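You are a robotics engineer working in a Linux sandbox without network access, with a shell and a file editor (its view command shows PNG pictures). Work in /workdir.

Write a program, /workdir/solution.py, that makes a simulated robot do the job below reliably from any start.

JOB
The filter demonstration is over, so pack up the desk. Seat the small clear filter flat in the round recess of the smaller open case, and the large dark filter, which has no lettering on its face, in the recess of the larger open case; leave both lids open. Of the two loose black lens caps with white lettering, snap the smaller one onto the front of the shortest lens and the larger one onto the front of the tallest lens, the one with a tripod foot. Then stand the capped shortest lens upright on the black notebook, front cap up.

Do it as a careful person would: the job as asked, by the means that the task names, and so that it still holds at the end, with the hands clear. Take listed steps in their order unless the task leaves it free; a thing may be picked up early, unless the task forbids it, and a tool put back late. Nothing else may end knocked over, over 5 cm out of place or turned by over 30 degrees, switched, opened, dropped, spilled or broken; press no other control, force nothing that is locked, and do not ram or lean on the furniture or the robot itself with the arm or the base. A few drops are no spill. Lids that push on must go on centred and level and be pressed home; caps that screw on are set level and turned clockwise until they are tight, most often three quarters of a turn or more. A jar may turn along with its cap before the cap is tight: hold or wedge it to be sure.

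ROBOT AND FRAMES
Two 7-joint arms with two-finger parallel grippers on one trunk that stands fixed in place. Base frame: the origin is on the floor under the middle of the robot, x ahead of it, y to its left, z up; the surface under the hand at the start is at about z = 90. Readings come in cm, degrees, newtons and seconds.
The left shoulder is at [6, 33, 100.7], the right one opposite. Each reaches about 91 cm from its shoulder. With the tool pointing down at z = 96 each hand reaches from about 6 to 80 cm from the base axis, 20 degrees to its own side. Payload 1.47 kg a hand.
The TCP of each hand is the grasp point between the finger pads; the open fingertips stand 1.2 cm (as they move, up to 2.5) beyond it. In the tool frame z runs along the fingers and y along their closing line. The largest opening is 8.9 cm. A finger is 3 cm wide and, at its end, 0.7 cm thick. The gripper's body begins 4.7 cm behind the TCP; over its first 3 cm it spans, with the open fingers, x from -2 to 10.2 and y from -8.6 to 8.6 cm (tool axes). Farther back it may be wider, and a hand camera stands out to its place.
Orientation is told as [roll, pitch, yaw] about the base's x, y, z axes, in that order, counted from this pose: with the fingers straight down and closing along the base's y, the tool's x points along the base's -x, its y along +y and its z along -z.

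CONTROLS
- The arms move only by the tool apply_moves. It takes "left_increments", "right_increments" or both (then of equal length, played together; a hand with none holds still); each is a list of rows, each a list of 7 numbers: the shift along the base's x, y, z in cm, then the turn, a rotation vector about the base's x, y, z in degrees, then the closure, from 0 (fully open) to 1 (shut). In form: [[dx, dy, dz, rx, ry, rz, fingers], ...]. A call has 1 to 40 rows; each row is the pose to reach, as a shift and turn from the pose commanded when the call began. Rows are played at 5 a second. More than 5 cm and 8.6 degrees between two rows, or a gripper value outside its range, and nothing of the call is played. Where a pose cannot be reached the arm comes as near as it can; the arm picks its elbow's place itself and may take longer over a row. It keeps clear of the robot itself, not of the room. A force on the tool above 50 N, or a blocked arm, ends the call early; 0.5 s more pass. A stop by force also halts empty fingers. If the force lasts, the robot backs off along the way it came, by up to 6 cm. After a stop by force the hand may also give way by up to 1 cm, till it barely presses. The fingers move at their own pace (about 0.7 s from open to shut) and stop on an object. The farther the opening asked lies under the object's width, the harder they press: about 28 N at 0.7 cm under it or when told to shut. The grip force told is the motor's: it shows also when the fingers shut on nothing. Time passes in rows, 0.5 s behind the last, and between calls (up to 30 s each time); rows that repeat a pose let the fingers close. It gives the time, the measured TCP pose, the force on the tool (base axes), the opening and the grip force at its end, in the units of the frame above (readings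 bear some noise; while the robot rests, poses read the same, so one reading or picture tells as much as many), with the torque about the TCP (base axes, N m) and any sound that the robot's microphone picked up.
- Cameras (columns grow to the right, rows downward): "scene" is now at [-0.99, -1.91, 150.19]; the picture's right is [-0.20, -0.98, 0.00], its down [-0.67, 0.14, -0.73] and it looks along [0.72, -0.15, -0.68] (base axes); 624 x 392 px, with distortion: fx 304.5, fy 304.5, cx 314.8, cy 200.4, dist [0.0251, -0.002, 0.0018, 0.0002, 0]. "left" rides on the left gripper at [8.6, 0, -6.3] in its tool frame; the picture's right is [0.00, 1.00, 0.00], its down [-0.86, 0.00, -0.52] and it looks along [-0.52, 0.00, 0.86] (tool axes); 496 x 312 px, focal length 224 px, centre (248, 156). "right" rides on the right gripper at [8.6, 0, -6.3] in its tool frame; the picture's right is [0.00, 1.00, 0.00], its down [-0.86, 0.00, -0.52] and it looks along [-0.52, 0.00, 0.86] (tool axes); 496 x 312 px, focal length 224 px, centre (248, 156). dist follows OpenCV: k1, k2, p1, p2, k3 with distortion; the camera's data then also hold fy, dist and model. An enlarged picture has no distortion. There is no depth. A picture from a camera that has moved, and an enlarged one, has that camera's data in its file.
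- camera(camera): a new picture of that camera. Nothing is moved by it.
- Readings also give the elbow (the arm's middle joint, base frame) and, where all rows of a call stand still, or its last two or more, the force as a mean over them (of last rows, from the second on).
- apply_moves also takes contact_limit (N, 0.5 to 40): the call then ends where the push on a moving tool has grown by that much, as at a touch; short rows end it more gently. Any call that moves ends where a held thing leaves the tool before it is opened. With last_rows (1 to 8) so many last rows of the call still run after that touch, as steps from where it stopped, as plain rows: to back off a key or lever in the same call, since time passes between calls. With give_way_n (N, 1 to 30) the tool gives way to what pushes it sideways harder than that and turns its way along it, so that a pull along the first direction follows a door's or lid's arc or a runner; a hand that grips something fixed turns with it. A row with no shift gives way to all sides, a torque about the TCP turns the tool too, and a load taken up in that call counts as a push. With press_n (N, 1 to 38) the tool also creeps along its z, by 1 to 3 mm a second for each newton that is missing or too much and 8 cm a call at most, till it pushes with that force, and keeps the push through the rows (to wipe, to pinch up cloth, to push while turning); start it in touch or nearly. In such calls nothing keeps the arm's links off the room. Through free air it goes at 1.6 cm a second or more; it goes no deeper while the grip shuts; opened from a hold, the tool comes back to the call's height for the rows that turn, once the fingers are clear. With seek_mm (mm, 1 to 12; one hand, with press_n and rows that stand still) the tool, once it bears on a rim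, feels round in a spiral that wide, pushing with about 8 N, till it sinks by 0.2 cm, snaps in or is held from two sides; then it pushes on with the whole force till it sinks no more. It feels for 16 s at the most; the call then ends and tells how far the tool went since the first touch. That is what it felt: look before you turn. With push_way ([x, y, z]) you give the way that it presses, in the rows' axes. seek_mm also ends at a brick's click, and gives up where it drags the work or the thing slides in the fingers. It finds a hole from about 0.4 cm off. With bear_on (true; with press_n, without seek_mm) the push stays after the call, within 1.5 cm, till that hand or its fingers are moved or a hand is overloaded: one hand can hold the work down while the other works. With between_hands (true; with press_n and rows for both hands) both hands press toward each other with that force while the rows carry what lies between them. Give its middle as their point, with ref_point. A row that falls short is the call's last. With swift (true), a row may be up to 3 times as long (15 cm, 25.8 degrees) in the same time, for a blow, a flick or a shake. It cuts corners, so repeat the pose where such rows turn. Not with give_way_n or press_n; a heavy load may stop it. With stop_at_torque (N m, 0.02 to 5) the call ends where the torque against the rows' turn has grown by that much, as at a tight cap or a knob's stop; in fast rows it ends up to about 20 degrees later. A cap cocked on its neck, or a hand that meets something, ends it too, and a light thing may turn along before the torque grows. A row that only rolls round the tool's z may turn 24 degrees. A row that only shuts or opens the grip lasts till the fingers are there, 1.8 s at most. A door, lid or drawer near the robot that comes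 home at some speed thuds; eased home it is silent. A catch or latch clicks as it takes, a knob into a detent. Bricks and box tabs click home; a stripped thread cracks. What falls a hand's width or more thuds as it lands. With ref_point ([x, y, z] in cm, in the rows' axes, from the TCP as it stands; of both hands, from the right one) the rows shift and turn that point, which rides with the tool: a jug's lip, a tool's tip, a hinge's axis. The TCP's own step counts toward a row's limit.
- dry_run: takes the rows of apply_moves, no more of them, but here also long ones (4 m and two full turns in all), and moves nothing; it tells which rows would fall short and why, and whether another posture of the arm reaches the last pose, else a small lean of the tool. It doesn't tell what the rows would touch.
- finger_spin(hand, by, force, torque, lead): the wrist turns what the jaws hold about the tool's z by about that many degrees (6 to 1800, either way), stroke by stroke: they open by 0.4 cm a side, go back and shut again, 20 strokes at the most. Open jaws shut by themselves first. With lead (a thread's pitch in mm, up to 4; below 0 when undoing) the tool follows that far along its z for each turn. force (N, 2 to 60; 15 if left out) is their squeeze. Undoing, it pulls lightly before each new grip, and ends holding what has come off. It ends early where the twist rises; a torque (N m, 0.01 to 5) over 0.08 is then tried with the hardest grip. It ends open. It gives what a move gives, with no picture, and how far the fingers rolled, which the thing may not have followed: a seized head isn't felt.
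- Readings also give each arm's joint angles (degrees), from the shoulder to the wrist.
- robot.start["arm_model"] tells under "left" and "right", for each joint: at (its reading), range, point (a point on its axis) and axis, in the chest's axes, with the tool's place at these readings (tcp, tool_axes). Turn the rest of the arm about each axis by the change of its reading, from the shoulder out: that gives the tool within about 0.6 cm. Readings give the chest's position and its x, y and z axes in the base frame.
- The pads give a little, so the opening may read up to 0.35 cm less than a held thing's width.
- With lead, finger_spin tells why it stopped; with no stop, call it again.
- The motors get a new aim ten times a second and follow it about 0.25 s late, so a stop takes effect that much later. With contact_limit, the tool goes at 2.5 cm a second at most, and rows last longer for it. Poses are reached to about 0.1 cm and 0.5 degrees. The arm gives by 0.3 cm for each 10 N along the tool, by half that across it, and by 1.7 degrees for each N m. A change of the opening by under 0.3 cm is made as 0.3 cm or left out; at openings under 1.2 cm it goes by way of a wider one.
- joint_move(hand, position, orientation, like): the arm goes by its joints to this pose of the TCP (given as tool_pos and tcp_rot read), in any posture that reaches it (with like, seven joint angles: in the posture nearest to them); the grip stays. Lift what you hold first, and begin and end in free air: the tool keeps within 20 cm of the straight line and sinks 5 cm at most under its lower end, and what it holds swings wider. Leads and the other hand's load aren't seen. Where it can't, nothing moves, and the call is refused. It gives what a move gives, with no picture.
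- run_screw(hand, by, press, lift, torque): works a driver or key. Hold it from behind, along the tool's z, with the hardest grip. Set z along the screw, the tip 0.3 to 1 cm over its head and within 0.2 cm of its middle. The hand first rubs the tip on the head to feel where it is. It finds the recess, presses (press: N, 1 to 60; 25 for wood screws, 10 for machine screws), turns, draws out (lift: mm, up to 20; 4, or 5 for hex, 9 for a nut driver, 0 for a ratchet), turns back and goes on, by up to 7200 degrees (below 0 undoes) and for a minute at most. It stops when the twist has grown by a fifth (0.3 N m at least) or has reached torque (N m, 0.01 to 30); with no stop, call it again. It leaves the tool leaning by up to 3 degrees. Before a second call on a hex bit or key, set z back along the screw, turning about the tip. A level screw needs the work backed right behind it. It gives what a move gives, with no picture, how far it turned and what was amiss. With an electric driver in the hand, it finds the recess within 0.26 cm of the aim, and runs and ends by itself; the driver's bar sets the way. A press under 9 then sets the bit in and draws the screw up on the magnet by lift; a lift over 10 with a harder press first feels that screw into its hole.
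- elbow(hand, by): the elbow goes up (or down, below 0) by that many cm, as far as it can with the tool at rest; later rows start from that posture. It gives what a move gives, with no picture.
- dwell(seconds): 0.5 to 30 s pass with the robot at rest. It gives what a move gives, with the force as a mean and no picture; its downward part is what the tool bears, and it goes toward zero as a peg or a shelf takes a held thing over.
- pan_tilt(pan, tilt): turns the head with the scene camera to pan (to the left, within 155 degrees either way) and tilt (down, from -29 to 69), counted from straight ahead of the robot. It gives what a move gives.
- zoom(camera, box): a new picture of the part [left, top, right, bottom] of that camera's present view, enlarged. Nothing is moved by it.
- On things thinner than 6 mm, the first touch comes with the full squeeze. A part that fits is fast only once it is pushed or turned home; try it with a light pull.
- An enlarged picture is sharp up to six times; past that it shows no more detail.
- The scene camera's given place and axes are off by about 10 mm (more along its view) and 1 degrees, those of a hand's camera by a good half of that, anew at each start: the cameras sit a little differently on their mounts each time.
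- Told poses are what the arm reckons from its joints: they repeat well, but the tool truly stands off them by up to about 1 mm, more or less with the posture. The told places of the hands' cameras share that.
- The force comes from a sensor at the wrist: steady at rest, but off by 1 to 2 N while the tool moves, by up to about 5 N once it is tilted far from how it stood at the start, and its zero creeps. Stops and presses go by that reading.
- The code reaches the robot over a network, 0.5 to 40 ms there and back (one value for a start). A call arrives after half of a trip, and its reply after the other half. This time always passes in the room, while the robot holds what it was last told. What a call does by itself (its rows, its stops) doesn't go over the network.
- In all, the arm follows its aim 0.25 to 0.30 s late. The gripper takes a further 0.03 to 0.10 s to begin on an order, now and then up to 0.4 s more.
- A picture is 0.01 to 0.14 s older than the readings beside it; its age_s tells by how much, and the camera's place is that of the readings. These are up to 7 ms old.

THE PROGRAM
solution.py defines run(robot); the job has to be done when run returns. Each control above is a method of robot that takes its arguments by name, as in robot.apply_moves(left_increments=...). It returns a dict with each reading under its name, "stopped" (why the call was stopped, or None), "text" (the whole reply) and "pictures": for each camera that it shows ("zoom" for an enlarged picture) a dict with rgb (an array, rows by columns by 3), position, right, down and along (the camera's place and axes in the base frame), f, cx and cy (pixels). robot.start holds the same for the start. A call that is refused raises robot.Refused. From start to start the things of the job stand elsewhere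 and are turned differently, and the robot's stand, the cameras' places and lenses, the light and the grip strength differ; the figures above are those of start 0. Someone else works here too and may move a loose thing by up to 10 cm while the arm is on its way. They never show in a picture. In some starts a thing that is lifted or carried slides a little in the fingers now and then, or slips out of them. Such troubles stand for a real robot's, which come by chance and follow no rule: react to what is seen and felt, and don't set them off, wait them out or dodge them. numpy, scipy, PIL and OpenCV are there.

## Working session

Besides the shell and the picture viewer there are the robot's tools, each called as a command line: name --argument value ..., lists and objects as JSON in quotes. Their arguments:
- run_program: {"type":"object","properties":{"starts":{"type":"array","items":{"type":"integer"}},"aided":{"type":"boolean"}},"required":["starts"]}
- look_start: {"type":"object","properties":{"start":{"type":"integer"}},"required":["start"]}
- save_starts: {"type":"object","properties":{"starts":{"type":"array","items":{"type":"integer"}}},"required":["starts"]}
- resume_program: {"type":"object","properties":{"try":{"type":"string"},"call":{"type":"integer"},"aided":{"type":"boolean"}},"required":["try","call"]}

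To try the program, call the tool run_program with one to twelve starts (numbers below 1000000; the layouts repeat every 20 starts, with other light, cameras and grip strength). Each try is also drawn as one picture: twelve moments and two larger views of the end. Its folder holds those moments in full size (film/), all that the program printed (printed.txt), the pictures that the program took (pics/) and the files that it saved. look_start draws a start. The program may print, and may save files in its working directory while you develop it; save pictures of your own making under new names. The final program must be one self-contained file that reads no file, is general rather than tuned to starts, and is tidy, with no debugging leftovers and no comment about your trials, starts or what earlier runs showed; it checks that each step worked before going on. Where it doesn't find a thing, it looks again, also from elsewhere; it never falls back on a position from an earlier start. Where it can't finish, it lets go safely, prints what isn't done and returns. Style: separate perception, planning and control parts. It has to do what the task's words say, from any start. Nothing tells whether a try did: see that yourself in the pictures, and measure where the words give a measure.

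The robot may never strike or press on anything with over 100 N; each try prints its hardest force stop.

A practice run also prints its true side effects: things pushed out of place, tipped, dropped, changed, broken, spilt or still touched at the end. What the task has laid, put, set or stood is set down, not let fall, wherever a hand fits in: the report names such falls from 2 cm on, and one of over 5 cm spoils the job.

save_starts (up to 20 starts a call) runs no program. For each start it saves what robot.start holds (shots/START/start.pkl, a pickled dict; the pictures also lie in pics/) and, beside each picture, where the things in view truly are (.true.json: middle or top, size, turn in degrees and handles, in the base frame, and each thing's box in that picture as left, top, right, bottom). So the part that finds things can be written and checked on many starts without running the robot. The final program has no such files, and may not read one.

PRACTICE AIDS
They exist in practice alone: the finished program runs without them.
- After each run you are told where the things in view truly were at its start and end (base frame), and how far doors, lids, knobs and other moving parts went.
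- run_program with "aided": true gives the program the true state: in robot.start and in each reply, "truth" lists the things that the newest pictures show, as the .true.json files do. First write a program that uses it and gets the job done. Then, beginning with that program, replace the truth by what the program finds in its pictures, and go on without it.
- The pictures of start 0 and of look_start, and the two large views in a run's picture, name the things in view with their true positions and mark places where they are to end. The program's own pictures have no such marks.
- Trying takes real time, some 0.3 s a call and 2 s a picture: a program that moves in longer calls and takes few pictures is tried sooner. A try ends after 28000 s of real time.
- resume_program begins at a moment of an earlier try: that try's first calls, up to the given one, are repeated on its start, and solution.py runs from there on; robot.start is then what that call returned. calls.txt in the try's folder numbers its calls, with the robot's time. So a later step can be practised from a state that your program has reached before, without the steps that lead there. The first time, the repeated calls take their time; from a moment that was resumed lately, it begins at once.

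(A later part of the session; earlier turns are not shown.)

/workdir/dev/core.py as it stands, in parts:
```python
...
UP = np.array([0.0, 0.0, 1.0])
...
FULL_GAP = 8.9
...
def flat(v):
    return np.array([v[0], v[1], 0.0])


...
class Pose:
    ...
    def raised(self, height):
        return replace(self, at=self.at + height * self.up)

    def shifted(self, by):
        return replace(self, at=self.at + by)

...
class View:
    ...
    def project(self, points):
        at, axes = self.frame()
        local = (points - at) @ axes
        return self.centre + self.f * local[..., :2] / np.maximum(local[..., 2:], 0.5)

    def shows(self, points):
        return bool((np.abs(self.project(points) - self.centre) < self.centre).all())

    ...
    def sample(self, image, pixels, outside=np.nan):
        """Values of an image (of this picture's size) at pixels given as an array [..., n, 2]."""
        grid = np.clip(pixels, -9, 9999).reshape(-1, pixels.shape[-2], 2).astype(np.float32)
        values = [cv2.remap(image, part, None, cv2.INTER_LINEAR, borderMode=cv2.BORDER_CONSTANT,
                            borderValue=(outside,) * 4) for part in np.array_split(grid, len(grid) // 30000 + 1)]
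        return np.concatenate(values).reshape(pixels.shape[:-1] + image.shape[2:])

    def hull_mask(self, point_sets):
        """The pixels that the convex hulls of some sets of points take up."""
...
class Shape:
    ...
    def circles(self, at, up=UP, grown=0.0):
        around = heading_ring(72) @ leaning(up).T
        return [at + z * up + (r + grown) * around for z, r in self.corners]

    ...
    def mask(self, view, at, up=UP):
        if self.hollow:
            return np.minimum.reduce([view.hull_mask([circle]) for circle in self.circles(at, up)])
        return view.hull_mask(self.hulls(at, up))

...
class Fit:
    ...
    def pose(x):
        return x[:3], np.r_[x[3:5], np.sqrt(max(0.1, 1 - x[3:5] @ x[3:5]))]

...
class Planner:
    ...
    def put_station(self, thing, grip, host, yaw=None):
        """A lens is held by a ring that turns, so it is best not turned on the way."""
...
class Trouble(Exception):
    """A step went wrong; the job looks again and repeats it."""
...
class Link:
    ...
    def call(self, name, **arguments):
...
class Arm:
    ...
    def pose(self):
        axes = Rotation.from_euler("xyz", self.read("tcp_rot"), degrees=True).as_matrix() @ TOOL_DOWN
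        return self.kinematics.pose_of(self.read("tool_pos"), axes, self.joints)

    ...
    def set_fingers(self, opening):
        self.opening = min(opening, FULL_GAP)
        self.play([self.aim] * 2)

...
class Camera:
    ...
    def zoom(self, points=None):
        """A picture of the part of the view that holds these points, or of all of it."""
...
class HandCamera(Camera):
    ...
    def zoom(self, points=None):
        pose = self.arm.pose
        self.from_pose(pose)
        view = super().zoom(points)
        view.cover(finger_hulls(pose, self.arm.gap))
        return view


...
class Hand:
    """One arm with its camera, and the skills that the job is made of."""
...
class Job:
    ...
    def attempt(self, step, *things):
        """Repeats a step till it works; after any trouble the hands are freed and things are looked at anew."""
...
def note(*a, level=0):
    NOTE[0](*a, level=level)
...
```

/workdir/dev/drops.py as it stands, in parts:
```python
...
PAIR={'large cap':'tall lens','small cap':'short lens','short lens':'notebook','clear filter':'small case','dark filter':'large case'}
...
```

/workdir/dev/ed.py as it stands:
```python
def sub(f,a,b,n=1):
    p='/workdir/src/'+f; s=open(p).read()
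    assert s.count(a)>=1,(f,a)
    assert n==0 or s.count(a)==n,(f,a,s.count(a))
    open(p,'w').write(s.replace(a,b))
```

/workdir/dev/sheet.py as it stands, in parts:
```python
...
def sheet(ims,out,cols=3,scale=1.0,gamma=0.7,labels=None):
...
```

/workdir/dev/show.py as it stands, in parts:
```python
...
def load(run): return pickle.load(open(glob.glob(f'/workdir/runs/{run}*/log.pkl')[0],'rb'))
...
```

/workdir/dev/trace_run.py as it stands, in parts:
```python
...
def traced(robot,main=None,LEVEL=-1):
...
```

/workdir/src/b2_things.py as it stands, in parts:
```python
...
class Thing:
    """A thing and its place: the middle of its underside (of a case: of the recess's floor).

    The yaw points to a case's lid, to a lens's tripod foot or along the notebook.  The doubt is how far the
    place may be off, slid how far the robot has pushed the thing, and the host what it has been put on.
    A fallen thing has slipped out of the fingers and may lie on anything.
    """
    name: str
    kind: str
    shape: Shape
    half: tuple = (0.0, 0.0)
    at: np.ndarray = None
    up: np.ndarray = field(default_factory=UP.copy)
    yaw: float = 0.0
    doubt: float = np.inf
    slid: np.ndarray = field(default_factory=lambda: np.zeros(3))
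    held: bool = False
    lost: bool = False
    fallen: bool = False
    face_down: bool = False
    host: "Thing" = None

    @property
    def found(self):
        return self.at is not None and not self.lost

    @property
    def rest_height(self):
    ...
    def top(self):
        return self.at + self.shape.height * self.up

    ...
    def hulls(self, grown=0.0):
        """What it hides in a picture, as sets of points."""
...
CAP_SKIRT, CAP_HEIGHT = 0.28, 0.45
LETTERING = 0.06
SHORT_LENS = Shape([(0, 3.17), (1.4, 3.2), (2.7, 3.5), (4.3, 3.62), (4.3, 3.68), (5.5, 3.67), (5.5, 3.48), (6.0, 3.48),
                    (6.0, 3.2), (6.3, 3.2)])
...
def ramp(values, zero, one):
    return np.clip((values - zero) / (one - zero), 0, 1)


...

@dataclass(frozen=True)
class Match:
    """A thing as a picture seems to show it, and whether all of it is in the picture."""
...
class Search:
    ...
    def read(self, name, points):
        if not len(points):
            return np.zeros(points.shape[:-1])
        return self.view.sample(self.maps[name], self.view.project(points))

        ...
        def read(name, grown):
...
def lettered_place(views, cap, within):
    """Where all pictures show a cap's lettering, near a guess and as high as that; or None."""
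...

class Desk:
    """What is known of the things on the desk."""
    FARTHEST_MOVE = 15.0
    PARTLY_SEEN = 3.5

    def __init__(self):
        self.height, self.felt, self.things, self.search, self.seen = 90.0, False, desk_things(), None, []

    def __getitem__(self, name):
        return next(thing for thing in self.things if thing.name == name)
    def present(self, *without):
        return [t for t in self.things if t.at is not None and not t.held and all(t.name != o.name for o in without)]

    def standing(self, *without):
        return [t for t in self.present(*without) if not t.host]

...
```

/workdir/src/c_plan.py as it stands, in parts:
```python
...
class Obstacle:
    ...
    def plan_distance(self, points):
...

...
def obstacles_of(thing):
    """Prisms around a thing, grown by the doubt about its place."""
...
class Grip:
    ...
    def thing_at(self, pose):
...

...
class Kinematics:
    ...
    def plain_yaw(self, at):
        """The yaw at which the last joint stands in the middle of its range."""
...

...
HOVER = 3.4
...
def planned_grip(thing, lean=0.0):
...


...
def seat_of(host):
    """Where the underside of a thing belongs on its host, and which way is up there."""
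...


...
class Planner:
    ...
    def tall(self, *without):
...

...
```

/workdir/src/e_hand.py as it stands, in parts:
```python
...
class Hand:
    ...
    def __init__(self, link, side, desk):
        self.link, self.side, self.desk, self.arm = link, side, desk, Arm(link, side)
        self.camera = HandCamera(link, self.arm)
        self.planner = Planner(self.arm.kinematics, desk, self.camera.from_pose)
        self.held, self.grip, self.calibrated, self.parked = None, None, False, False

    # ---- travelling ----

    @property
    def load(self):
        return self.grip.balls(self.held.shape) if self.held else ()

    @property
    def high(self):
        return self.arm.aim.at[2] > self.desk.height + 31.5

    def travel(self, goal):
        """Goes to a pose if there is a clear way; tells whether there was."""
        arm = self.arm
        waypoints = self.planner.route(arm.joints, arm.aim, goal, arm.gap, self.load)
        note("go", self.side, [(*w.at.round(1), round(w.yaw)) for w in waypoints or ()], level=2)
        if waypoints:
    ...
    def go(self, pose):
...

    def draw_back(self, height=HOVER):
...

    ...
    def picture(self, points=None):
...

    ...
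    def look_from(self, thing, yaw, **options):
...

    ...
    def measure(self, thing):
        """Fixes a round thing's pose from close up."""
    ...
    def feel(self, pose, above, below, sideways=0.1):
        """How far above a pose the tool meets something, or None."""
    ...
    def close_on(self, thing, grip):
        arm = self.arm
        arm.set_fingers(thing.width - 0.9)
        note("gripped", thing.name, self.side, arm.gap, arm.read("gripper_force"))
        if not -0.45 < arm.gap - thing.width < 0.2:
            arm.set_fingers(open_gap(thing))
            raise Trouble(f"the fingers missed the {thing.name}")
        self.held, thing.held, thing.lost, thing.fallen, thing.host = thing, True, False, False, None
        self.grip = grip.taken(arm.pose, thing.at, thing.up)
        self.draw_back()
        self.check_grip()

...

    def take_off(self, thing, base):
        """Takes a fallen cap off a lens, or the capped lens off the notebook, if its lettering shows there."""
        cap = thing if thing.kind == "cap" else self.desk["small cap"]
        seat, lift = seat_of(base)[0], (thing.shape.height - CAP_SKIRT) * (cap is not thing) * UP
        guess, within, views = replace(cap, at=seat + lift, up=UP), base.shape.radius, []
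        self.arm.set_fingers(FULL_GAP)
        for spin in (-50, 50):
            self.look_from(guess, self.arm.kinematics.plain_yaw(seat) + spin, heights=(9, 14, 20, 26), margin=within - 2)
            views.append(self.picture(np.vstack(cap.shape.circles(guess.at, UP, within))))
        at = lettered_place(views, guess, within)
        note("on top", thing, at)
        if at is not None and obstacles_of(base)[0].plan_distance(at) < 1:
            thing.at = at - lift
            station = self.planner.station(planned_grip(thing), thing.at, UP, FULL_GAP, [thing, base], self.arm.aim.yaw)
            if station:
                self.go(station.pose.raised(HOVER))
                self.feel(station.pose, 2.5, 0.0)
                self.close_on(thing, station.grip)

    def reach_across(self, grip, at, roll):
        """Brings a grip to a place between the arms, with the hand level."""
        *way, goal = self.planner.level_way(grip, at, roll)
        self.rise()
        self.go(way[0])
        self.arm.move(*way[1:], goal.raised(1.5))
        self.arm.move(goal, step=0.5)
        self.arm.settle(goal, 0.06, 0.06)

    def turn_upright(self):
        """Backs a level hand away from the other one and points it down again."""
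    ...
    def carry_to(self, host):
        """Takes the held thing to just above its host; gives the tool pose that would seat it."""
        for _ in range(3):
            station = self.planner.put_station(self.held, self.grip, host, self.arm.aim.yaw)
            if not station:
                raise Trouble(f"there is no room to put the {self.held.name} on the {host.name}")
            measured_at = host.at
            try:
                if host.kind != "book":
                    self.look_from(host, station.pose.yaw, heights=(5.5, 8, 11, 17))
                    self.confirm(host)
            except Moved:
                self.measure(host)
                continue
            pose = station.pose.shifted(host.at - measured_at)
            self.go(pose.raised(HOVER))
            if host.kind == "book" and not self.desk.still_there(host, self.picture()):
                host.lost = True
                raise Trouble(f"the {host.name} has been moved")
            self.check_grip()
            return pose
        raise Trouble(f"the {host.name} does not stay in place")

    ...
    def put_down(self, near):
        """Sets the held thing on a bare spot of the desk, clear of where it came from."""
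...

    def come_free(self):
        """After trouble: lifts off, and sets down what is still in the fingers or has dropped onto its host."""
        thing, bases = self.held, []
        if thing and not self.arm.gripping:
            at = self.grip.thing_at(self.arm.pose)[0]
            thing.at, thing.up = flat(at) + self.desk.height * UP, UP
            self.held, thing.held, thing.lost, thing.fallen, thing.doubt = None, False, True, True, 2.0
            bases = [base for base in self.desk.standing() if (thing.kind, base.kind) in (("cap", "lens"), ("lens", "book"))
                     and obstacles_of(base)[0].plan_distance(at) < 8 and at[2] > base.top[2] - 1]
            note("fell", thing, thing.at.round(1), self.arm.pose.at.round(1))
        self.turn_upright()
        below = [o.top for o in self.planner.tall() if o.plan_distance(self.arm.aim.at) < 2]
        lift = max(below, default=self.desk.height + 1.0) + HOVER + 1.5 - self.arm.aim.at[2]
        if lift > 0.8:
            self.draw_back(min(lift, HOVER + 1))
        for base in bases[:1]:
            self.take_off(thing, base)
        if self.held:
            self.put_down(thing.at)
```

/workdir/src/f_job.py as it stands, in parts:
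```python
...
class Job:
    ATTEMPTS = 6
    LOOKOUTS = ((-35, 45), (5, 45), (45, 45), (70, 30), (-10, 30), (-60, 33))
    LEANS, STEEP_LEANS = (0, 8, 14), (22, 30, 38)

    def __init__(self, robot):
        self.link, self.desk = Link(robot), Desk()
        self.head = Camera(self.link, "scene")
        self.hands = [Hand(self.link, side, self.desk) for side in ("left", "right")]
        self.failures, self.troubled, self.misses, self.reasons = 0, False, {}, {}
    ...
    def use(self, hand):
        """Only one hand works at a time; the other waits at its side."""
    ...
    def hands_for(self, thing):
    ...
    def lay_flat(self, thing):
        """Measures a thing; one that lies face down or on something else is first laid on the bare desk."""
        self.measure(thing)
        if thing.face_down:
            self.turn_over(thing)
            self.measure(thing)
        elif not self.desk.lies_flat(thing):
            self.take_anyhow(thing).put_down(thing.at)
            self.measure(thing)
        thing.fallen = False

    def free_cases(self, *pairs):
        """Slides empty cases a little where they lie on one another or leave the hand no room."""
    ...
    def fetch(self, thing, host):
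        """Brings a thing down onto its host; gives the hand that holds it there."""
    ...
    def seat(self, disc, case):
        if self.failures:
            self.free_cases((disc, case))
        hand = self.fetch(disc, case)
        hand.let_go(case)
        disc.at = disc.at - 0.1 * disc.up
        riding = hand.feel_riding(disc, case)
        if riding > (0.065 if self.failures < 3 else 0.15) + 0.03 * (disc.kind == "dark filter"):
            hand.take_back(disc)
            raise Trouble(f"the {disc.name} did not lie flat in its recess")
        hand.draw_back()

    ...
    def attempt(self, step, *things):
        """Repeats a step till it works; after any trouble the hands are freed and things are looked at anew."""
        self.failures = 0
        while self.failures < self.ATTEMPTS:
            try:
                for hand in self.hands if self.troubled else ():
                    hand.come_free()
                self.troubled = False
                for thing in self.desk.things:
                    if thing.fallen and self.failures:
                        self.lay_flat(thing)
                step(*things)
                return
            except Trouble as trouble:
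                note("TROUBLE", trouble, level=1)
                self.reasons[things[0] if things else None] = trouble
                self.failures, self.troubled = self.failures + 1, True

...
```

```bash
cd /workdir; grep -v " go \| seen .*[0-9] *$\|settled" runs/035_start205/trace.txt | sed -n '25,175p' | cut -c1-190
```

```text
118s #15 recognise large case [53.8  -2.89 90.11] 0.94 1.00
118s #15 mount [ 0.049  0.392 -0.009  0.006 -0.    -0.   ] large case [54.0 -3.0 t0 z90.0 y90.0] (0.03,0.02,90.30 t0.2 s0.88 v1.00)
137s #17 recognise tall lens [51.97 25.03 90.06] 0.85 1.00
142s #18 recognise tall lens [51.95 24.98 90.06] 0.89 1.00
142s #18 measured tall lens [52.0 25.0 t0 z90.8 y-90.0] (-0.08,-0.01,90.02 t0.1 s0.81 v1.00) (-0.05,0.01,90.01 t0.0 s0.84 v1.00)
142s #18 yaw tall lens [52.0 25.0 t0 z90.8 y-90.0] 270.00
152s #20 recognise large cap [37.92 25.01 89.95] 1.00 1.00
160s #21 recognise large cap [37.93 25.04 89.82] 1.00 1.00
160s #21 measured large cap [38.0 25.0 t0 z90.0 y-90.0] (-0.07,0.01,89.93 t0.3 s0.90 v1.00) (-0.06,0.01,89.96 t0.0 s0.97 v1.00)
160s #21 yaw large cap [38.0 25.0 t0 z90.0 y-90.0] 0.00
176s #23 recognise small cap [ 37.   -18.97  89.91] 0.99 1.00
182s #24 recognise small cap [ 37.01 -19.05  89.76] 1.00 1.00
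182s #24 measured small cap [37.0 -19.0 t0 z90.0 y-90.0] (0.00,0.02,89.92 t3.1 s0.98 v1.00) (0.04,0.03,89.97 t0.0 s0.87 v1.00)
182s #24 yaw small cap [37.0 -19.0 t0 z90.0 y-90.0] 0.00
193s #26 recognise dark filter [39.04 -3.04 89.87] 0.99 1.00
198s #27 recognise dark filter [38.99 -2.96 89.89] 1.00 1.00
198s #27 measured dark filter [39.0 -3.0 t0 z90.0 y-90.0] (0.02,0.02,89.90 t0.4 s0.79 v1.00) (0.04,0.03,89.94 t0.0 s0.79 v1.00)
198s #27 yaw dark filter [39.0 -3.0 t0 z90.0 y-90.0] 0.00
218s #29 recognise small case [55.9  14.79 90.33] 1.00 1.00
225s #30 recognise small case [55.9  14.88 90.33] 1.00 1.00
225s #30 measured small case [55.9 14.8 t0 z90.0 y65.0] (-0.03,0.05,90.26 t0.5 s1.00 v1.00) (-0.02,0.04,90.28 t0.0 s1.00 v1.00)
225s #30 yaw small case [55.9 14.8 t0 z90.0 y65.0] 334.00
238s #32 recognise large case [54.08 -2.83 90.22] 0.90 1.00
243s #33 recognise large case [53.95 -2.99 90.29] 1.00 1.00
243s #33 measured large case [54.0 -3.0 t0 z90.0 y90.0] (-0.05,0.01,90.30 t0.1 s1.00 v1.00) (-0.05,0.01,90.30 t0.0 s1.00 v1.00)
243s #33 yaw large case [54.0 -3.0 t0 z90.0 y90.0] 0.00
243s #33 slide small case [55.9 14.8 t0 z90.0 y65.0] [ 1.6 -3.9  0. ] 4.88 left (merit 1.32 yaw 120 lean 30)
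250s #34 confirmed small case [55.9 14.8 t0 z90.0 y65.0] (0.01,0.04,90.29 t0.0 s1.00 v1.00)
280s #36 recognise small case [57.41 11.   90.33] 1.00 1.00
287s #37 recognise small case [57.44 11.02 90.34] 1.00 1.00
287s #37 measured small case [57.5 11.0 t0 z90.0 y66.0] (-0.08,0.01,90.31 t0.1 s1.00 v1.00) (-0.08,0.01,90.31 t0.0 s1.00 v1.00)
287s #37 yaw small case [57.5 11.0 t0 z90.0 y66.0] 336.00
299s #39 recognise large case [54.11 -2.85 90.21] 0.96 1.00
305s #40 recognise large case [53.96 -2.98 90.29] 1.00 1.00
305s #40 measured large case [54.0 -3.0 t0 z90.0 y90.0] (-0.03,0.01,90.29 t0.1 s1.00 v1.00) (-0.03,0.01,90.30 t0.0 s1.00 v1.00)
305s #40 yaw large case [54.0 -3.0 t0 z90.0 y90.0] 0.00
316s #42 recognise small case [57.43 10.99 90.33] 1.00 1.00
324s #43 recognise small case [57.42 11.02 90.33] 1.00 1.00
324s #43 measured small case [57.5 11.0 t0 z90.0 y66.0] (-0.08,0.01,90.30 t0.1 s1.00 v1.00) (-0.08,0.01,90.30 t0.0 s1.00 v1.00)
324s #43 yaw small case [57.5 11.0 t0 z90.0 y66.0] 336.00
336s #45 recognise clear filter [32.73  3.59 89.99] 1.00 1.00
341s #46 recognise clear filter [32.77  3.65 89.98] 1.00 1.00
341s #46 measured clear filter [32.8 3.6 t0 z90.0 y166.0] (-0.06,-0.00,89.99 t1.2 s0.77 v1.00) (-0.04,0.00,89.98 t0.0 s0.83 v1.00)
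341s #46 yaw clear filter [32.8 3.6 t0 z90.0 y166.0] 0.00
341s #46 plan clear filter left (merit 2.97 yaw 132 lean 0)
345s #47 confirmed clear filter [36.0 8.3 t0 z90.0 y172.0] (-3.24,-4.70,89.98 t0.0 s0.00 v0.00)
345s #47 lost clear filter [36.0 8.3 t0 z90.0 y172.0]
345s #48 seen clear filter 1.00 [36.02  8.22 89.98] 0 MOVED
345s #48 TROUBLE the clear filter has been moved
356s #50 recognise small case [57.43 11.   90.31] 0.93 1.00
364s #51 recognise small case [57.41 11.03 90.33] 1.00 1.00
364s #51 measured small case [57.5 11.0 t0 z90.0 y66.0] (-0.08,0.01,90.30 t0.1 s1.00 v1.00) (-0.08,0.01,90.30 t0.0 s1.00 v1.00)
364s #51 yaw small case [57.5 11.0 t0 z90.0 y66.0] 336.00
376s #53 recognise small case [57.41 10.98 90.32] 0.96 1.00
384s #54 recognise small case [57.42 11.01 90.35] 1.00 1.00
384s #54 measured small case [57.5 11.0 t0 z90.0 y66.0] (-0.08,-0.01,90.30 t0.2 s1.00 v1.00) (-0.09,-0.01,90.30 t0.0 s1.00 v1.00)
384s #54 yaw small case [57.5 11.0 t0 z90.0 y66.0] 336.00
396s #56 recognise clear filter [36.7   9.38 90.01] 1.00 1.00
401s #57 recognise clear filter [36.71  9.43 89.95] 1.00 1.00
401s #57 measured clear filter [36.8 9.4 t0 z90.0 y173.0] (-0.10,-0.01,89.97 t1.2 s0.88 v1.00) (-0.09,-0.02,89.97 t0.0 s0.86 v1.00)
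401s #57 yaw clear filter [36.8 9.4 t0 z90.0 y173.0] 0.00
401s #57 plan clear filter left (merit 3.01 yaw 142 lean 0)
405s #58 confirmed clear filter [36.8 9.4 t0 z90.0 y173.0] (-0.06,0.00,89.96 t0.0 s0.83 v1.00)
414s #58 desk touch 0.02
416s #58 gripped clear filter left 5.84 21.9
418s #58    true-grip [ 0.02  0.04 -0.02] tilt 0
420s #59 confirmed small case [57.5 11.0 t0 z90.0 y66.0] (-0.02,-0.02,90.31 t0.0 s1.00 v0.88)
422s #59    true-grip [0.05 0.04 0.01] tilt 0
444s #59 TROUBLE the left arm did not arrive: stopped in row 2 (left hand): the held thing left the tool; the commanded pose is now the measured one
444s #59 fell clear filter [57.7 11.2 t1 z90.3 y-157.0] [57.6 11.  90. ] [57.6 11.  93.5]
480s #67 seen clear filter 0.28 [58.34 11.05 89.98] 0 MOVED
489s #69 recognise clear filter [58.26 11.4  91.33] 0.46 1.00
489s #69 lost clear filter [57.7 11.2 t1 z90.3 y-157.0]
491s #71 recognise clear filter [58.19 11.35 91.19] 0.45 1.00
491s #71 lost clear filter [57.7 11.2 t1 z90.3 y-157.0]
493s #73 recognise clear filter [58.2  11.37 91.28] 0.48 1.00
493s #73 lost clear filter [57.7 11.2 t1 z90.3 y-157.0]
493s #74 TROUBLE the clear filter does not stay in sight
505s #76 recognise clear filter [57.93 10.42 91.42] 0.42 1.00
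505s #76 lost clear filter [57.7 11.2 t1 z90.3 y-157.0]
507s #78 recognise clear filter [57.68 11.35 90.18] 0.76 1.00
514s #79 recognise clear filter [58.16 11.31 91.24] 0.38 1.00
514s #79 lost clear filter [57.7 11.2 t1 z90.3 y-157.0]
522s #81 recognise clear filter [57.42 10.62 91.52] 0.43 1.00
522s #81 lost clear filter [57.7 11.2 t1 z90.3 y-157.0]
522s #82 TROUBLE the clear filter does not stay in sight
533s #84 recognise clear filter [57.49 10.98 91.14] 0.48 1.00
533s #84 lost clear filter [57.7 11.2 t1 z90.3 y-157.0]
535s #86 recognise clear filter [57.51 11.08 91.09] 0.58 1.00
542s #87 recognise clear filter [58.16 11.38 91.3 ] 0.49 1.00
542s #87 lost clear filter [57.7 11.2 t1 z90.3 y-157.0]
560s #91 recognise clear filter [57.92 10.45 91.33] 0.44 1.00
560s #91 lost clear filter [57.7 11.2 t1 z90.3 y-157.0]
560s #92 TROUBLE the clear filter does not stay in sight
571s #94 recognise clear filter [57.52 10.99 91.17] 0.51 1.00
579s #95 recognise clear filter [58.16 11.35 91.36] 0.46 1.00
579s #95 lost clear filter [57.7 11.2 t1 z90.3 y-157.0]
587s #97 recognise clear filter [57.93 10.44 91.38] 0.46 1.00
587s #97 lost clear filter [57.7 11.2 t1 z90.3 y-157.0]
588s #99 recognise clear filter [57.54 11.14 90.98] 0.46 1.00
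588s #99 lost clear filter [57.7 11.2 t1 z90.3 y-157.0]
588s #100 TROUBLE the clear filter does not stay in sight
600s #102 recognise large case [54.07 -2.84 90.21] 0.96 1.00
605s #103 recognise large case [53.96 -3.   90.3 ] 1.00 1.00
605s #103 measured large case [54.0 -3.0 t0 z90.0 y90.0] (-0.05,0.00,90.30 t0.1 s1.00 v1.00) (-0.05,0.00,90.30 t0.0 s1.00 v1.00)
605s #103 yaw large case [54.0 -3.0 t0 z90.0 y90.0] 0.00
616s #105 recognise dark filter [38.95 -2.96 89.97] 0.99 1.00
622s #106 recognise dark filter [38.93 -2.99 90.  ] 1.00 1.00
622s #106 measured dark filter [39.0 -3.0 t0 z90.0 y-90.0] (-0.07,0.02,89.97 t0.8 s0.98 v1.00) (-0.06,0.01,89.97 t0.0 s0.94 v1.00)
622s #106 yaw dark filter [39.0 -3.0 t0 z90.0 y-90.0] 0.00
622s #106 plan dark filter left (merit 4.04 yaw 152 lean 0)
626s #107 confirmed dark filter [39.0 -3.0 t0 z90.0 y-90.0] (-0.05,0.01,89.97 t0.0 s0.96 v1.00)
634s #107 desk touch -0.00
637s #107 gripped dark filter left 7.84 27.1
639s #107 TROUBLE the left arm did not arrive: stopped in row 2 (left hand): the held thing left the tool; the commanded pose is now the measured one
639s #107 fell dark filter [38.9 -2.9 t0 z90.0 y-91.0] [39. -3. 90.] [39.  -3.  95.4]
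645s #108 seen dark filter 1.00 [38.95 -2.83 89.98] 0 MOVED
652s #110 recognise dark filter [38.88 -2.92 90.  ] 1.00 1.00
657s #111 recognise dark filter [38.9  -2.9  89.97] 1.00 1.00
657s #111 measured dark filter [38.9 -2.9 t0 z90.0 y-91.0] (-0.01,-0.01,89.96 t0.6 s0.99 v1.00) (-0.01,-0.02,89.97 t0.0 s0.97 v1.00)
657s #111 yaw dark filter [38.9 -2.9 t0 z90.0 y-91.0] 0.00
668s #113 recognise clear filter [57.56 11.09 91.1 ] 0.57 1.00
676s #114 recognise clear filter [58.13 11.34 91.28] 0.46 1.00
676s #114 lost clear filter [57.7 11.2 t1 z90.3 y-157.0]
684s #116 recognise clear filter [57.93 10.45 91.37] 0.43 1.00
684s #116 lost clear filter [57.7 11.2 t1 z90.3 y-157.0]
686s #118 recognise clear filter [57.48 10.94 91.2 ] 0.51 1.00
693s #119 recognise clear filter [58.14 11.35 91.4 ] 0.51 1.00
693s #119 measured clear filter [57.7 11.2 t1 z90.3 y-157.0] (0.44,0.08,91.23 t3.0 s0.33 v1.00) (0.03,0.16,89.99 t0.0 s0.31 v1.00)
693s #119 TROUBLE the clear filter could not be measured
704s #121 recognise clear filter [57.77 10.15 92.61] 0.38 1.00
704s #121 lost clear filter [57.7 11.2 t1 z90.3 y-157.0]
706s #123 recognise clear filter [57.53 11.12 91.04] 0.52 1.00
714s #124 recognise clear filter [58.22 11.47 91.39] 0.57 1.00
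714s #124 measured clear filter [57.7 11.2 t1 z90.3 y-157.0] (0.47,0.12,91.23 t4.9 s0.31 v1.00) (-0.00,0.17,89.99 t0.0 s0.21 v1.00)
714s #124 TROUBLE the clear filter could not be measured
725s #126 recognise clear filter [57.82 10.18 92.58] 0.38 1.00
725s #126 lost clear filter [57.7 11.2 t1 z90.3 y-157.0]
727s #128 recognise clear filter [57.64 11.3  90.41] 0.52 1.00
735s #129 recognise clear filter [58.13 11.33 91.2 ] 0.43 1.00
735s #129 lost clear filter [57.7 11.2 t1 z90.3 y-157.0]
743s #131 recognise clear filter [57.93 10.45 91.38] 0.46 1.00
743s #131 lost clear filter [57.7 11.2 t1 z90.3 y-157.0]
743s #132 TROUBLE the clear filter does not stay in sight
754s #134 recognise clear filter [57.48 10.96 91.16] 0.50 1.00
761s #135 recognise clear filter [57.62 11.68 91.37] 0.41 1.00
761s #135 lost clear filter [57.7 11.2 t1 z90.3 y-157.0]
769s #137 recognise clear filter [57.91 10.41 91.43] 0.41 1.00
769s #137 lost clear filter [57.7 11.2 t1 z90.3 y-157.0]
771s #139 recognise clear filter [57.5  10.99 91.17] 0.45 1.00
771s #139 lost clear filter [57.7 11.2 t1 z90.3 y-157.0]
```

```bash
cd /workdir; ls runs/034_start205/pics | sed -n '120,200p' | tr '\n' ' '; cat dev/sheet.py; cat dev/drops.py
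```

```text
312_zoom.png 316_zoom.json 316_zoom.png 319_zoom.json 319_zoom.png 323_zoom.json 323_zoom.png 326_zoom.json 326_zoom.png 329_zoom.json 329_zoom.png 334_zoom.json 334_zoom.png 337_zoom.json 337_zoom.png 340_zoom.json 340_zoom.png 344_zoom.json 344_zoom.png 347_zoom.json 347_zoom.png 351_zoom.json 351_zoom.png 354_zoom.json 354_zoom.png 364_zoom.json 364_zoom.png 375_zoom.json 375_zoom.png 381_zoom.json 381_zoom.png 384_zoom.json 384_zoom.png 387_zoom.json 387_zoom.png 391_zoom.json 391_zoom.png 392_zoom.json 392_zoom.png 396_zoom.json 396_zoom.png 399_zoom.json 399_zoom.png 402_zoom.json 402_zoom.png 403_zoom.json 403_zoom.png 406_zoom.json 406_zoom.png 409_zoom.json 409_zoom.png 413_zoom.json 413_zoom.png 414_zoom.json 414_zoom.png 418_zoom.json 418_zoom.png 421_zoom.json 421_zoom.png 424_zoom.json 424_zoom.png 427_zoom.json 427_zoom.png 428_zoom.json 428_zoom.png 436_zoom.json 436_zoom.png 439_zoom.json 439_zoom.png 442_zoom.json 442_zoom.png 445_zoom.json 445_zoom.png 446_zoom.json 446_zoom.png 453_zoom.json 453_zoom.png 457_zoom.json 457_zoom.png 460_zoom.json 460_zoom.png import pickle,cv2,numpy as np,sys
def sheet(ims,out,cols=3,scale=1.0,gamma=0.7,labels=None):
    o=[]
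    for k,i in enumerate(ims):
        i=(255*(np.clip(i,0,255)/255.)**gamma).astype(np.uint8)
        i=cv2.resize(i,(int(496*scale),int(312*scale)),interpolation=cv2.INTER_CUBIC) if scale else i
        i=np.ascontiguousarray(i)
        if labels: cv2.putText(i,labels[k],(4,16),0,0.5,(0,0,255),1)
        o.append(i)
    while len(o)%cols: o.append(np.zeros_like(o[0]))
    cv2.imwrite(out,np.vstack([np.hstack(o[i:i+cols]) for i in range(0,len(o),cols)]))
if __name__=='__main__':
    L=pickle.load(open(sys.argv[1],'rb'))
    L=[l for l in L if l['box'] and any(k in l['tag'] for k in sys.argv[2].split(','))]
    sheet([l['pic']['rgb'][:,:,::-1] for l in L],'/workdir/view/a.png',labels=[l['tag'] for l in L])
"""practice mains: a thing is let go on purpose, to try the recovery"""
from trace_run import *
PAIR={'large cap':'tall lens','small cap':'short lens','short lens':'notebook','clear filter':'small case','dark filter':'large case'}
def drop_main(cases):
    def main(robot):
        J=core.Job(robot); D=J.desk; J.attempt(J.get_bearings)
        for name,off,height in cases:
            thing,host=D[name],D[PAIR[name]]; step={'cap':J.snap_on,'lens':J.stand}.get(thing.kind,J.seat)
            if off=='flip':
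                J.measure(thing); J.attempt(J.turn_over,thing); thing.turn_over(); thing.fallen=True
                core.note('TEST flipped',thing)
            else:
                orig=core.Hand.lower_onto; todo=[1]
                def lower(self,host,pose,off=off,height=height,todo=todo):
                    if not todo: return orig(self,host,pose)
                    todo.pop(); self.go(pose.raised(height).shifted(np.array(off,float))); self.arm.set_fingers(FULL_GAP); self.link.call('dwell',seconds=1.5)
                    core.note('TEST dropped',self.held); raise Trouble('test drop')
                core.Hand.lower_onto=lower
            J.attempt(step,thing,host)
            if off!='flip': core.Hand.lower_onto=orig
            core.note('TEST done',thing,thing.host is host)
        J.use(None); J.head.zoom()
    return main
```

```bash
cd /workdir; python3 - <<'E'
import sys; sys.path.insert(0,'dev')
from sheet import sheet
import cv2
idx=[364,375,381,384,387,391,392,396,399,402,403,406]
sheet([cv2.imread(f'runs/034_start205/pics/{i}_zoom.png') for i in idx],'view/a.png',labels=[str(i) for i in idx])
E
python3 - <<'E'
import sys; sys.path.insert(0,'/workdir/dev')
from show import *
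L=load('035_start205'); idx=[60,61,62,63,64,65,66,67,68,69,70,78]
sheet([L[i-1]['pic']['rgb'][...,::-1] for i in idx],'/workdir/view/b.png',labels=[str(i) for i in idx],cols=3)
E
```

```text
(no output)
```

View /workdir/view/a.png

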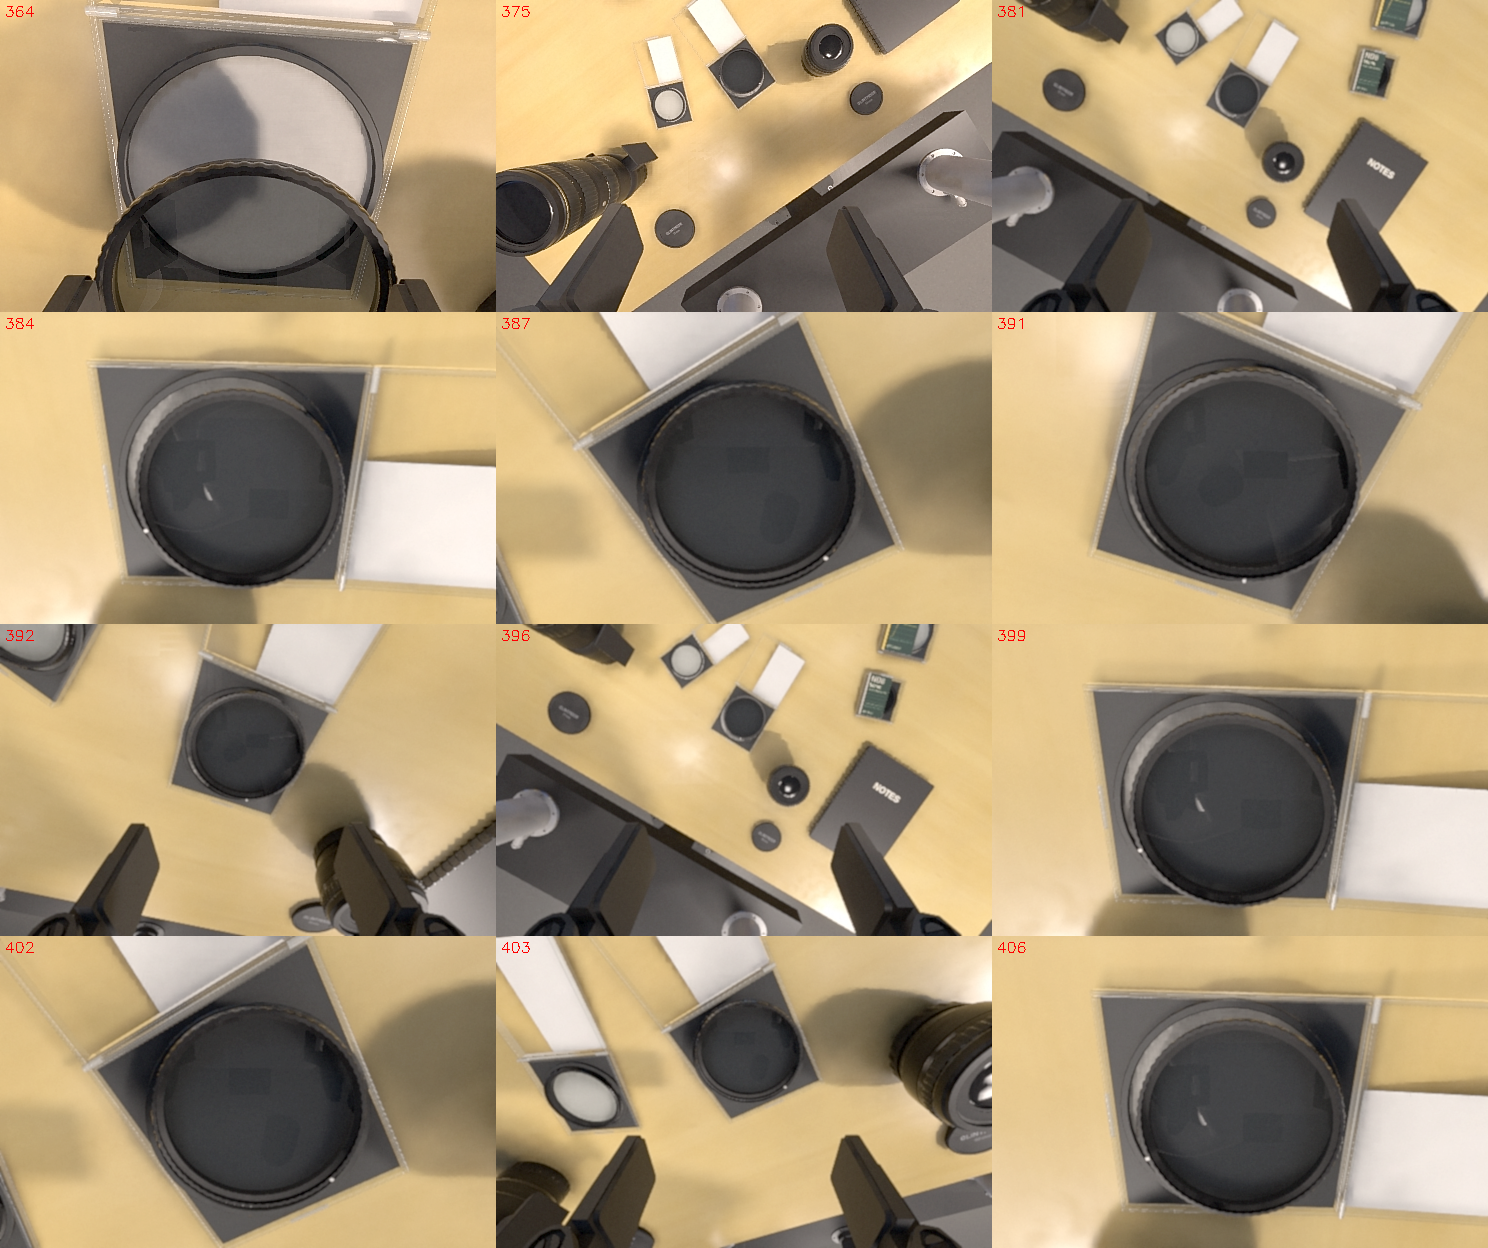

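View /workdir/view/b.png

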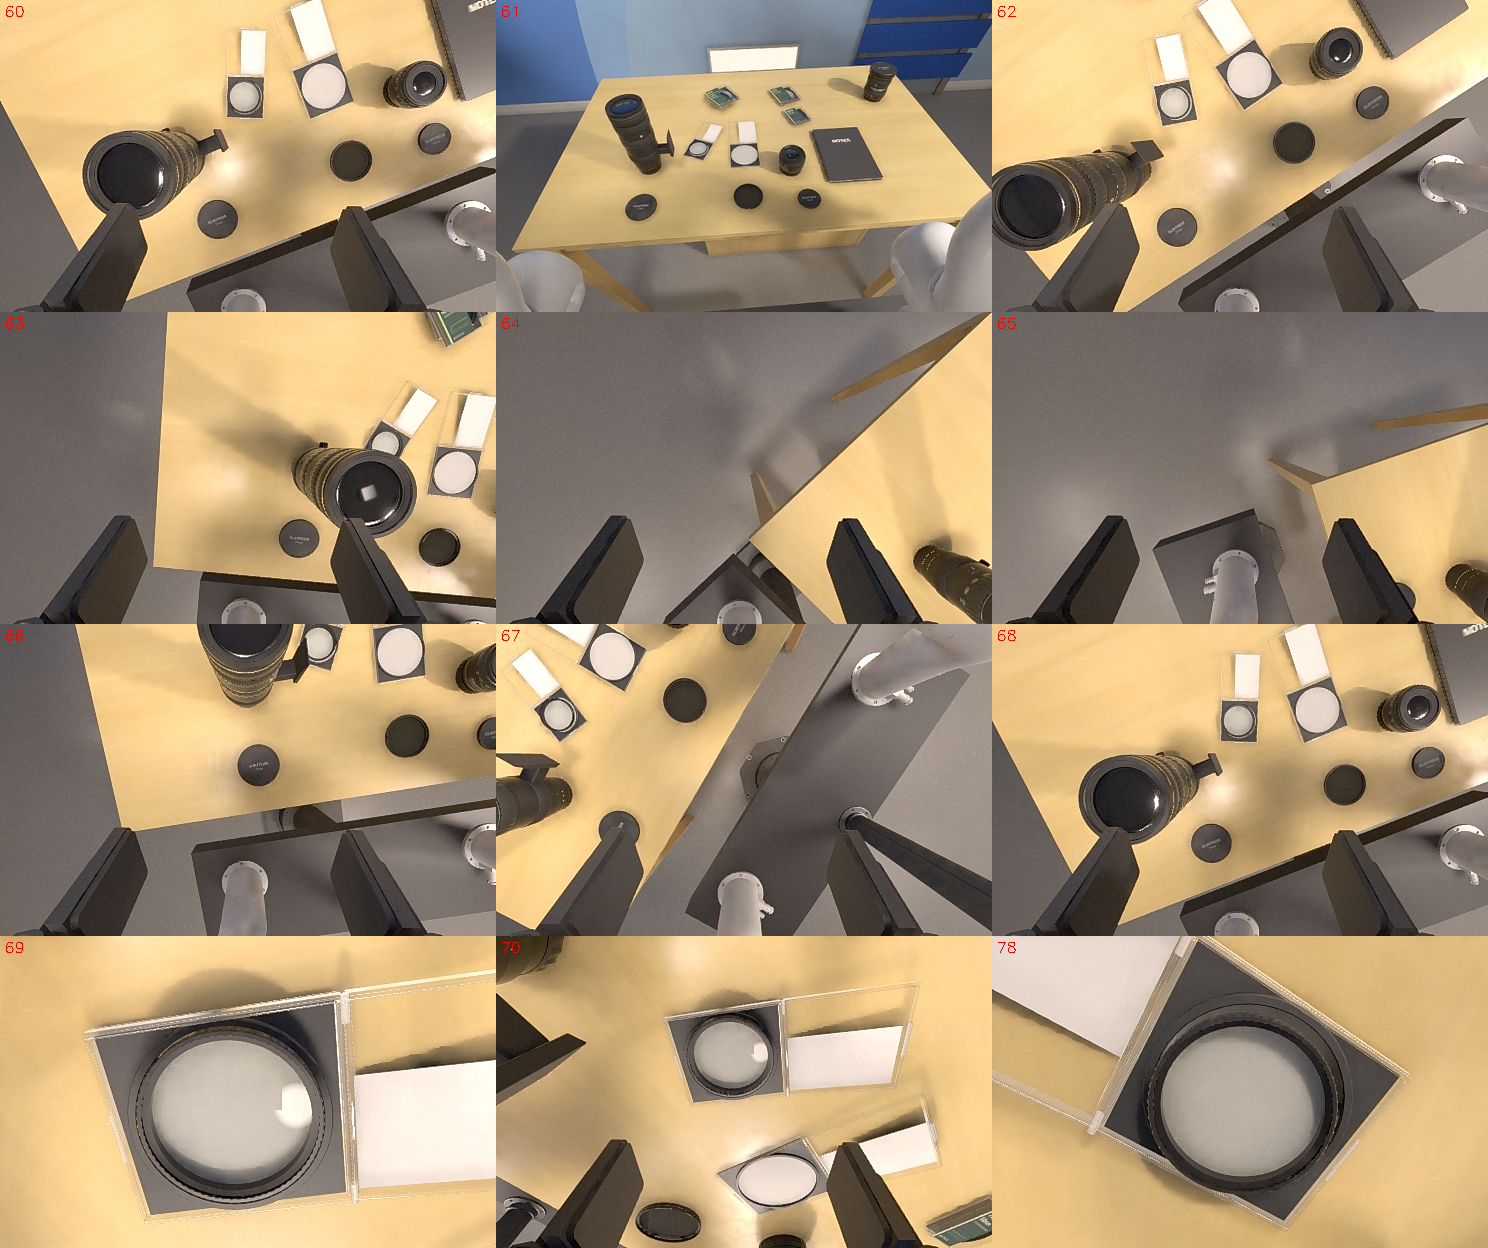

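```bash
cd /workdir/dev; python3 - <<'E'
from ed import sub
sub('b2_things.py','''    A fallen thing has slipped out of the fingers and may lie on anything.
''','''    A thing that fell from the fingers may lie on anything, till it is seen to lie flat on the desk again.
''')
sub('b2_things.py','''    fallen: bool = False
''','''    fell_from: np.ndarray = None
''')
sub('b2_things.py','''    @property
    def rest_height(self):''','''    @property
    def fallen(self):
        return self.fell_from is not None

    @property
    def rest_height(self):''')
sub('b2_things.py','''class Desk:
''','''def darkened_place(views, disc, within, others):
    """Where a disc near a guess is dark all over and accounts for most darkness that no other thing does; or None."""
    radius = disc.shape.radius
    x, y = np.meshgrid(*[np.arange(-within - radius, within + radius, 0.06)] * 2)
    grid, spread, evidence = (disc.at + disc.top) / 2 + np.dstack([x, y, 0 * x]), np.hypot(x, y), []
    for view in views:
        explained = np.zeros_like(view.covered)
        for other in others:
            if other.kind != "clear filter":
                hole = other.shape.mask(view, other.at) if other.kind == "case" else 0
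                explained |= view.hull_mask(other.hulls()) > hole
        red = cv2.GaussianBlur(view.rgb[..., 0], (0, 0), 0.6)
        dark = (2 * ramp(red / np.percentile(red, 80), 0.38, 0.24) - 1) * (view.covered == 0)
        evidence.append(view.sample(np.float32(np.where(explained, np.minimum(dark, 0), dark)), view.project(grid), 0))
    opaque = np.float32((spread < radius) & (spread > (radius - RIM) * (disc.kind == "clear filter")))
    scores = cv2.filter2D(np.mean(evidence, axis=0), -1, opaque / opaque.sum()) * (spread < within)
    note("darkened", float(scores.max()), grid[scores == scores.max()][0].round(2), level=1)
    if scores.max() < 0.2:
        return None
    return flat(grid[scores > scores.max() - 0.02].mean(0)) + disc.at[2] * UP


class Desk:
''')
sub('b2_things.py','''LETTERING = 0.06
''','''RIM, LETTERING = 0.4, 0.06
''')
sub('c_plan.py','''@dataclass(frozen=True)
class Station:''','''def landing_places(desk, thing):
    """The dark things on which a fallen thing may have come to lie, the nearest first."""
    kinds = {"cap": ("lens", "case"), "lens": ("book",)}.get(thing.kind, ("case",))
    bases = [(obstacles_of(base)[0].plan_distance(thing.fell_from), base) for base in desk.standing(thing)
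             if base.kind in kinds and thing.fell_from[2] > base.top[2] - 1]
    return [base for apart, base in sorted(bases, key=lambda pair: pair[0]) if apart < 8]


@dataclass(frozen=True)
class Station:''')
sub('e_hand.py','''        self.held, thing.held, thing.lost, thing.fallen, thing.host = thing, True, False, False, None
''','''        self.held, thing.held, thing.lost, thing.host = thing, True, False, None
''')
s=open('../src/e_hand.py').read()
a=s.index('    def take_off('); b=s.index('    def reach_across(')
s=s[:a]+'''    def find_on(self, thing, base):
        """Where a fallen thing lies on a dark base, or None.  On a lens or the notebook only a cap's lettering shows."""
        desk, seat = self.desk, seat_of(base)[0]
        disc, lift = (desk["small cap"], thing.shape.height - CAP_SKIRT) if thing.kind == "lens" else (thing, 0.0)
        seat = seat + sum(other.shape.height for other in desk.things if other.host is base) * UP
        guess, views = replace(disc, at=seat + lift * UP, up=UP), []
        within = base.shape.radius + 2.5 * (base.kind == "case")
        self.arm.set_fingers(FULL_GAP)
        for spin in (-60, 60):
            self.look_from(guess, self.arm.kinematics.plain_yaw(seat) + spin, heights=(9, 14, 20, 26), margin=within - 2)
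            views.append(self.picture(np.vstack(disc.shape.circles(guess.at, UP, within))))
        at = darkened_place(views, guess, within, desk.present(thing)) if base.kind == "case" \\
            else lettered_place(views, guess, within)
        note("on top", thing, base.name, at)
        return at - lift * UP if at is not None and obstacles_of(base)[0].plan_distance(at) < 1 else None

    def take_off(self, thing, base):
        """Takes a fallen thing off a dark base; tells whether it was there."""
        at = self.find_on(thing, base)
        without = [thing, base] + [other for other in self.desk.things if other.host is base]
        station = at is not None and self.planner.station(planned_grip(thing), at, UP, FULL_GAP, without, self.arm.aim.yaw)
        if station:
            thing.at, thing.up = at, UP
            self.go(station.pose.raised(HOVER))
            self.feel(station.pose, 2.5, 0.0)
            self.close_on(thing, station.grip)
        return bool(station)

'''+s[b:]
a=s.index('    def come_free(')
s=s[:a]+'''    def come_free(self):
        """After trouble: lifts off, and sets down what is still in the fingers."""
        thing = self.held
        if thing and not self.arm.gripping:
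            thing.fell_from = self.grip.thing_at(self.arm.pose)[0]
            thing.at, thing.up = flat(thing.fell_from) + self.desk.height * UP, UP
            self.held, thing.held, thing.lost, thing.doubt = None, False, True, 2.0
            note("fell", thing, thing.at.round(1), self.arm.pose.at.round(1))
        self.turn_upright()
        below = [o.top for o in self.planner.tall() if o.plan_distance(self.arm.aim.at) < 2]
        lift = max(below, default=self.desk.height + 1.0) + HOVER + 1.5 - self.arm.aim.at[2]
        if lift > 0.8:
            self.draw_back(min(lift, HOVER + 1))
        if self.held:
            self.put_down(thing.at)
'''
open('../src/e_hand.py','w').write(s)
sub('f_job.py','''        """Measures a thing; one that lies face down or on something else is first laid on the bare desk."""
        self.measure(thing)
''','''        """Measures a thing; one that lies face down or on something else is first laid on the bare desk."""
        for base in landing_places(self.desk, thing) if thing.fallen else ():
            hand = self.use(self.hands_for(base)[0])
            if hand.take_off(thing, base):
                hand.put_down(thing.at)
                break
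        self.measure(thing)
''')
sub('f_job.py','''        thing.fallen = False
''','''        thing.fell_from = None
''')
sub('f_job.py','''        self.measure(host)
        self.lay_flat(thing)
''','''        if thing.fallen:
            self.lay_flat(thing)
        if self.failures and host.kind == "case":
            self.free_cases((thing, host))
        self.measure(host)
        self.lay_flat(thing)
''')
sub('f_job.py','''        if self.failures:
            self.free_cases((disc, case))
        hand = self.fetch(disc, case)
''','''        hand = self.fetch(disc, case)
''')
sub('f_job.py','''                for thing in self.desk.things:
                    if thing.fallen and self.failures:
                        self.lay_flat(thing)
''','')
sub('f_job.py','ATTEMPTS = 6','ATTEMPTS = 8')
E
sed -i 's/thing.fallen=True/thing.fell_from=thing.at.copy()/' drops.py; grep -n "fallen" ../src/*.py; cd ..; bash dev/build.sh
```

```text
../src/b2_things.py:33:    def fallen(self):
../src/b2_things.py:190:        return edge if thing.fallen else edge * np.sqrt(mean_seen(self.ring("wood", places, r + 1.0, 0.2), 0.3))
../src/b2_things.py:284:        if guess.kind == "dark filter" or guess.kind == "cap" and not (guess.fallen or guess.face_down):
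../src/b2_things.py:418:            if thing.fallen and thing.shape.low and (match := self.match_fallen(thing, view)):
../src/b2_things.py:438:    def match_fallen(self, thing, view):
../src/b2_things.py:468:        freedom = (0.1, 0.05) if thing.kind == "lens" and settle and not thing.fallen else (0.5, 4.0)
../src/b2_things.py:497:        """Fits place, height and tilt to close pictures from several sides, which also show a fallen cap's side."""
../src/b2_things.py:498:        if thing.kind == "cap" and thing.fallen:
../src/b2_things.py:507:        if found.support < (0.4 if thing.fallen else 0.5):
../src/c_plan.py:239:    """The dark things on which a fallen thing may have come to lie, the nearest first."""
../src/e_hand.py:255:        """Where a fallen thing lies on a dark base, or None.  On a lens or the notebook only a cap's lettering shows."""
../src/e_hand.py:271:        """Takes a fallen thing off a dark base; tells whether it was there."""
../src/f_job.py:126:        for base in landing_places(self.desk, thing) if thing.fallen else ():
../src/f_job.py:162:        if thing.fallen:
```

```bash
cd /workdir; cat >> dev/drops.py <<'E'
def many_drops(cases):
    """cases: (name, host name to drop over or None, [(offset, height), ...])"""
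    def main(robot):
        J=core.Job(robot); D=J.desk; J.ATTEMPTS=16; J.attempt(J.get_bearings)
        orig=core.Hand.lower_onto
        for name,over,drops in cases:
            thing,host=D[name],D[PAIR[name]]; step={'cap':J.snap_on,'lens':J.stand}.get(thing.kind,J.seat); todo=list(drops)
            def lower(self,host,pose,todo=todo,over=over):
                if not todo: return orig(self,host,pose)
                off,height=todo.pop(0)
                if over: pose=self.planner.put_station(self.held,self.grip,D[over],self.arm.aim.yaw).pose
                self.go(pose.raised(height).shifted(np.r_[off,0.0])); self.arm.set_fingers(FULL_GAP); self.link.call('dwell',seconds=1.5)
                core.note('TEST dropped',self.held); raise Trouble('test drop')
            core.Hand.lower_onto=lower
            J.attempt(step,thing,host)
            core.note('TEST done',thing,thing.host is host)
        J.use(None); J.head.zoom()
    return main
E
cat > solution.py <<'E'
import sys; sys.path.insert(0,'/workdir/dev')
from drops import *
def run(robot):
    traced(robot,many_drops([('clear filter',None,[((0,0),1.0),((.6,.4),2),((-1.5,1.2),3),((2.8,-1),3),((0,-3.6),3)]),('dark filter',None,[((0,0),1.0),((.6,.4),2),((-1.5,1.2),3),((3.2,-1),3),((0,-4.4),3)])]))
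E
```

```text
(no output)
```

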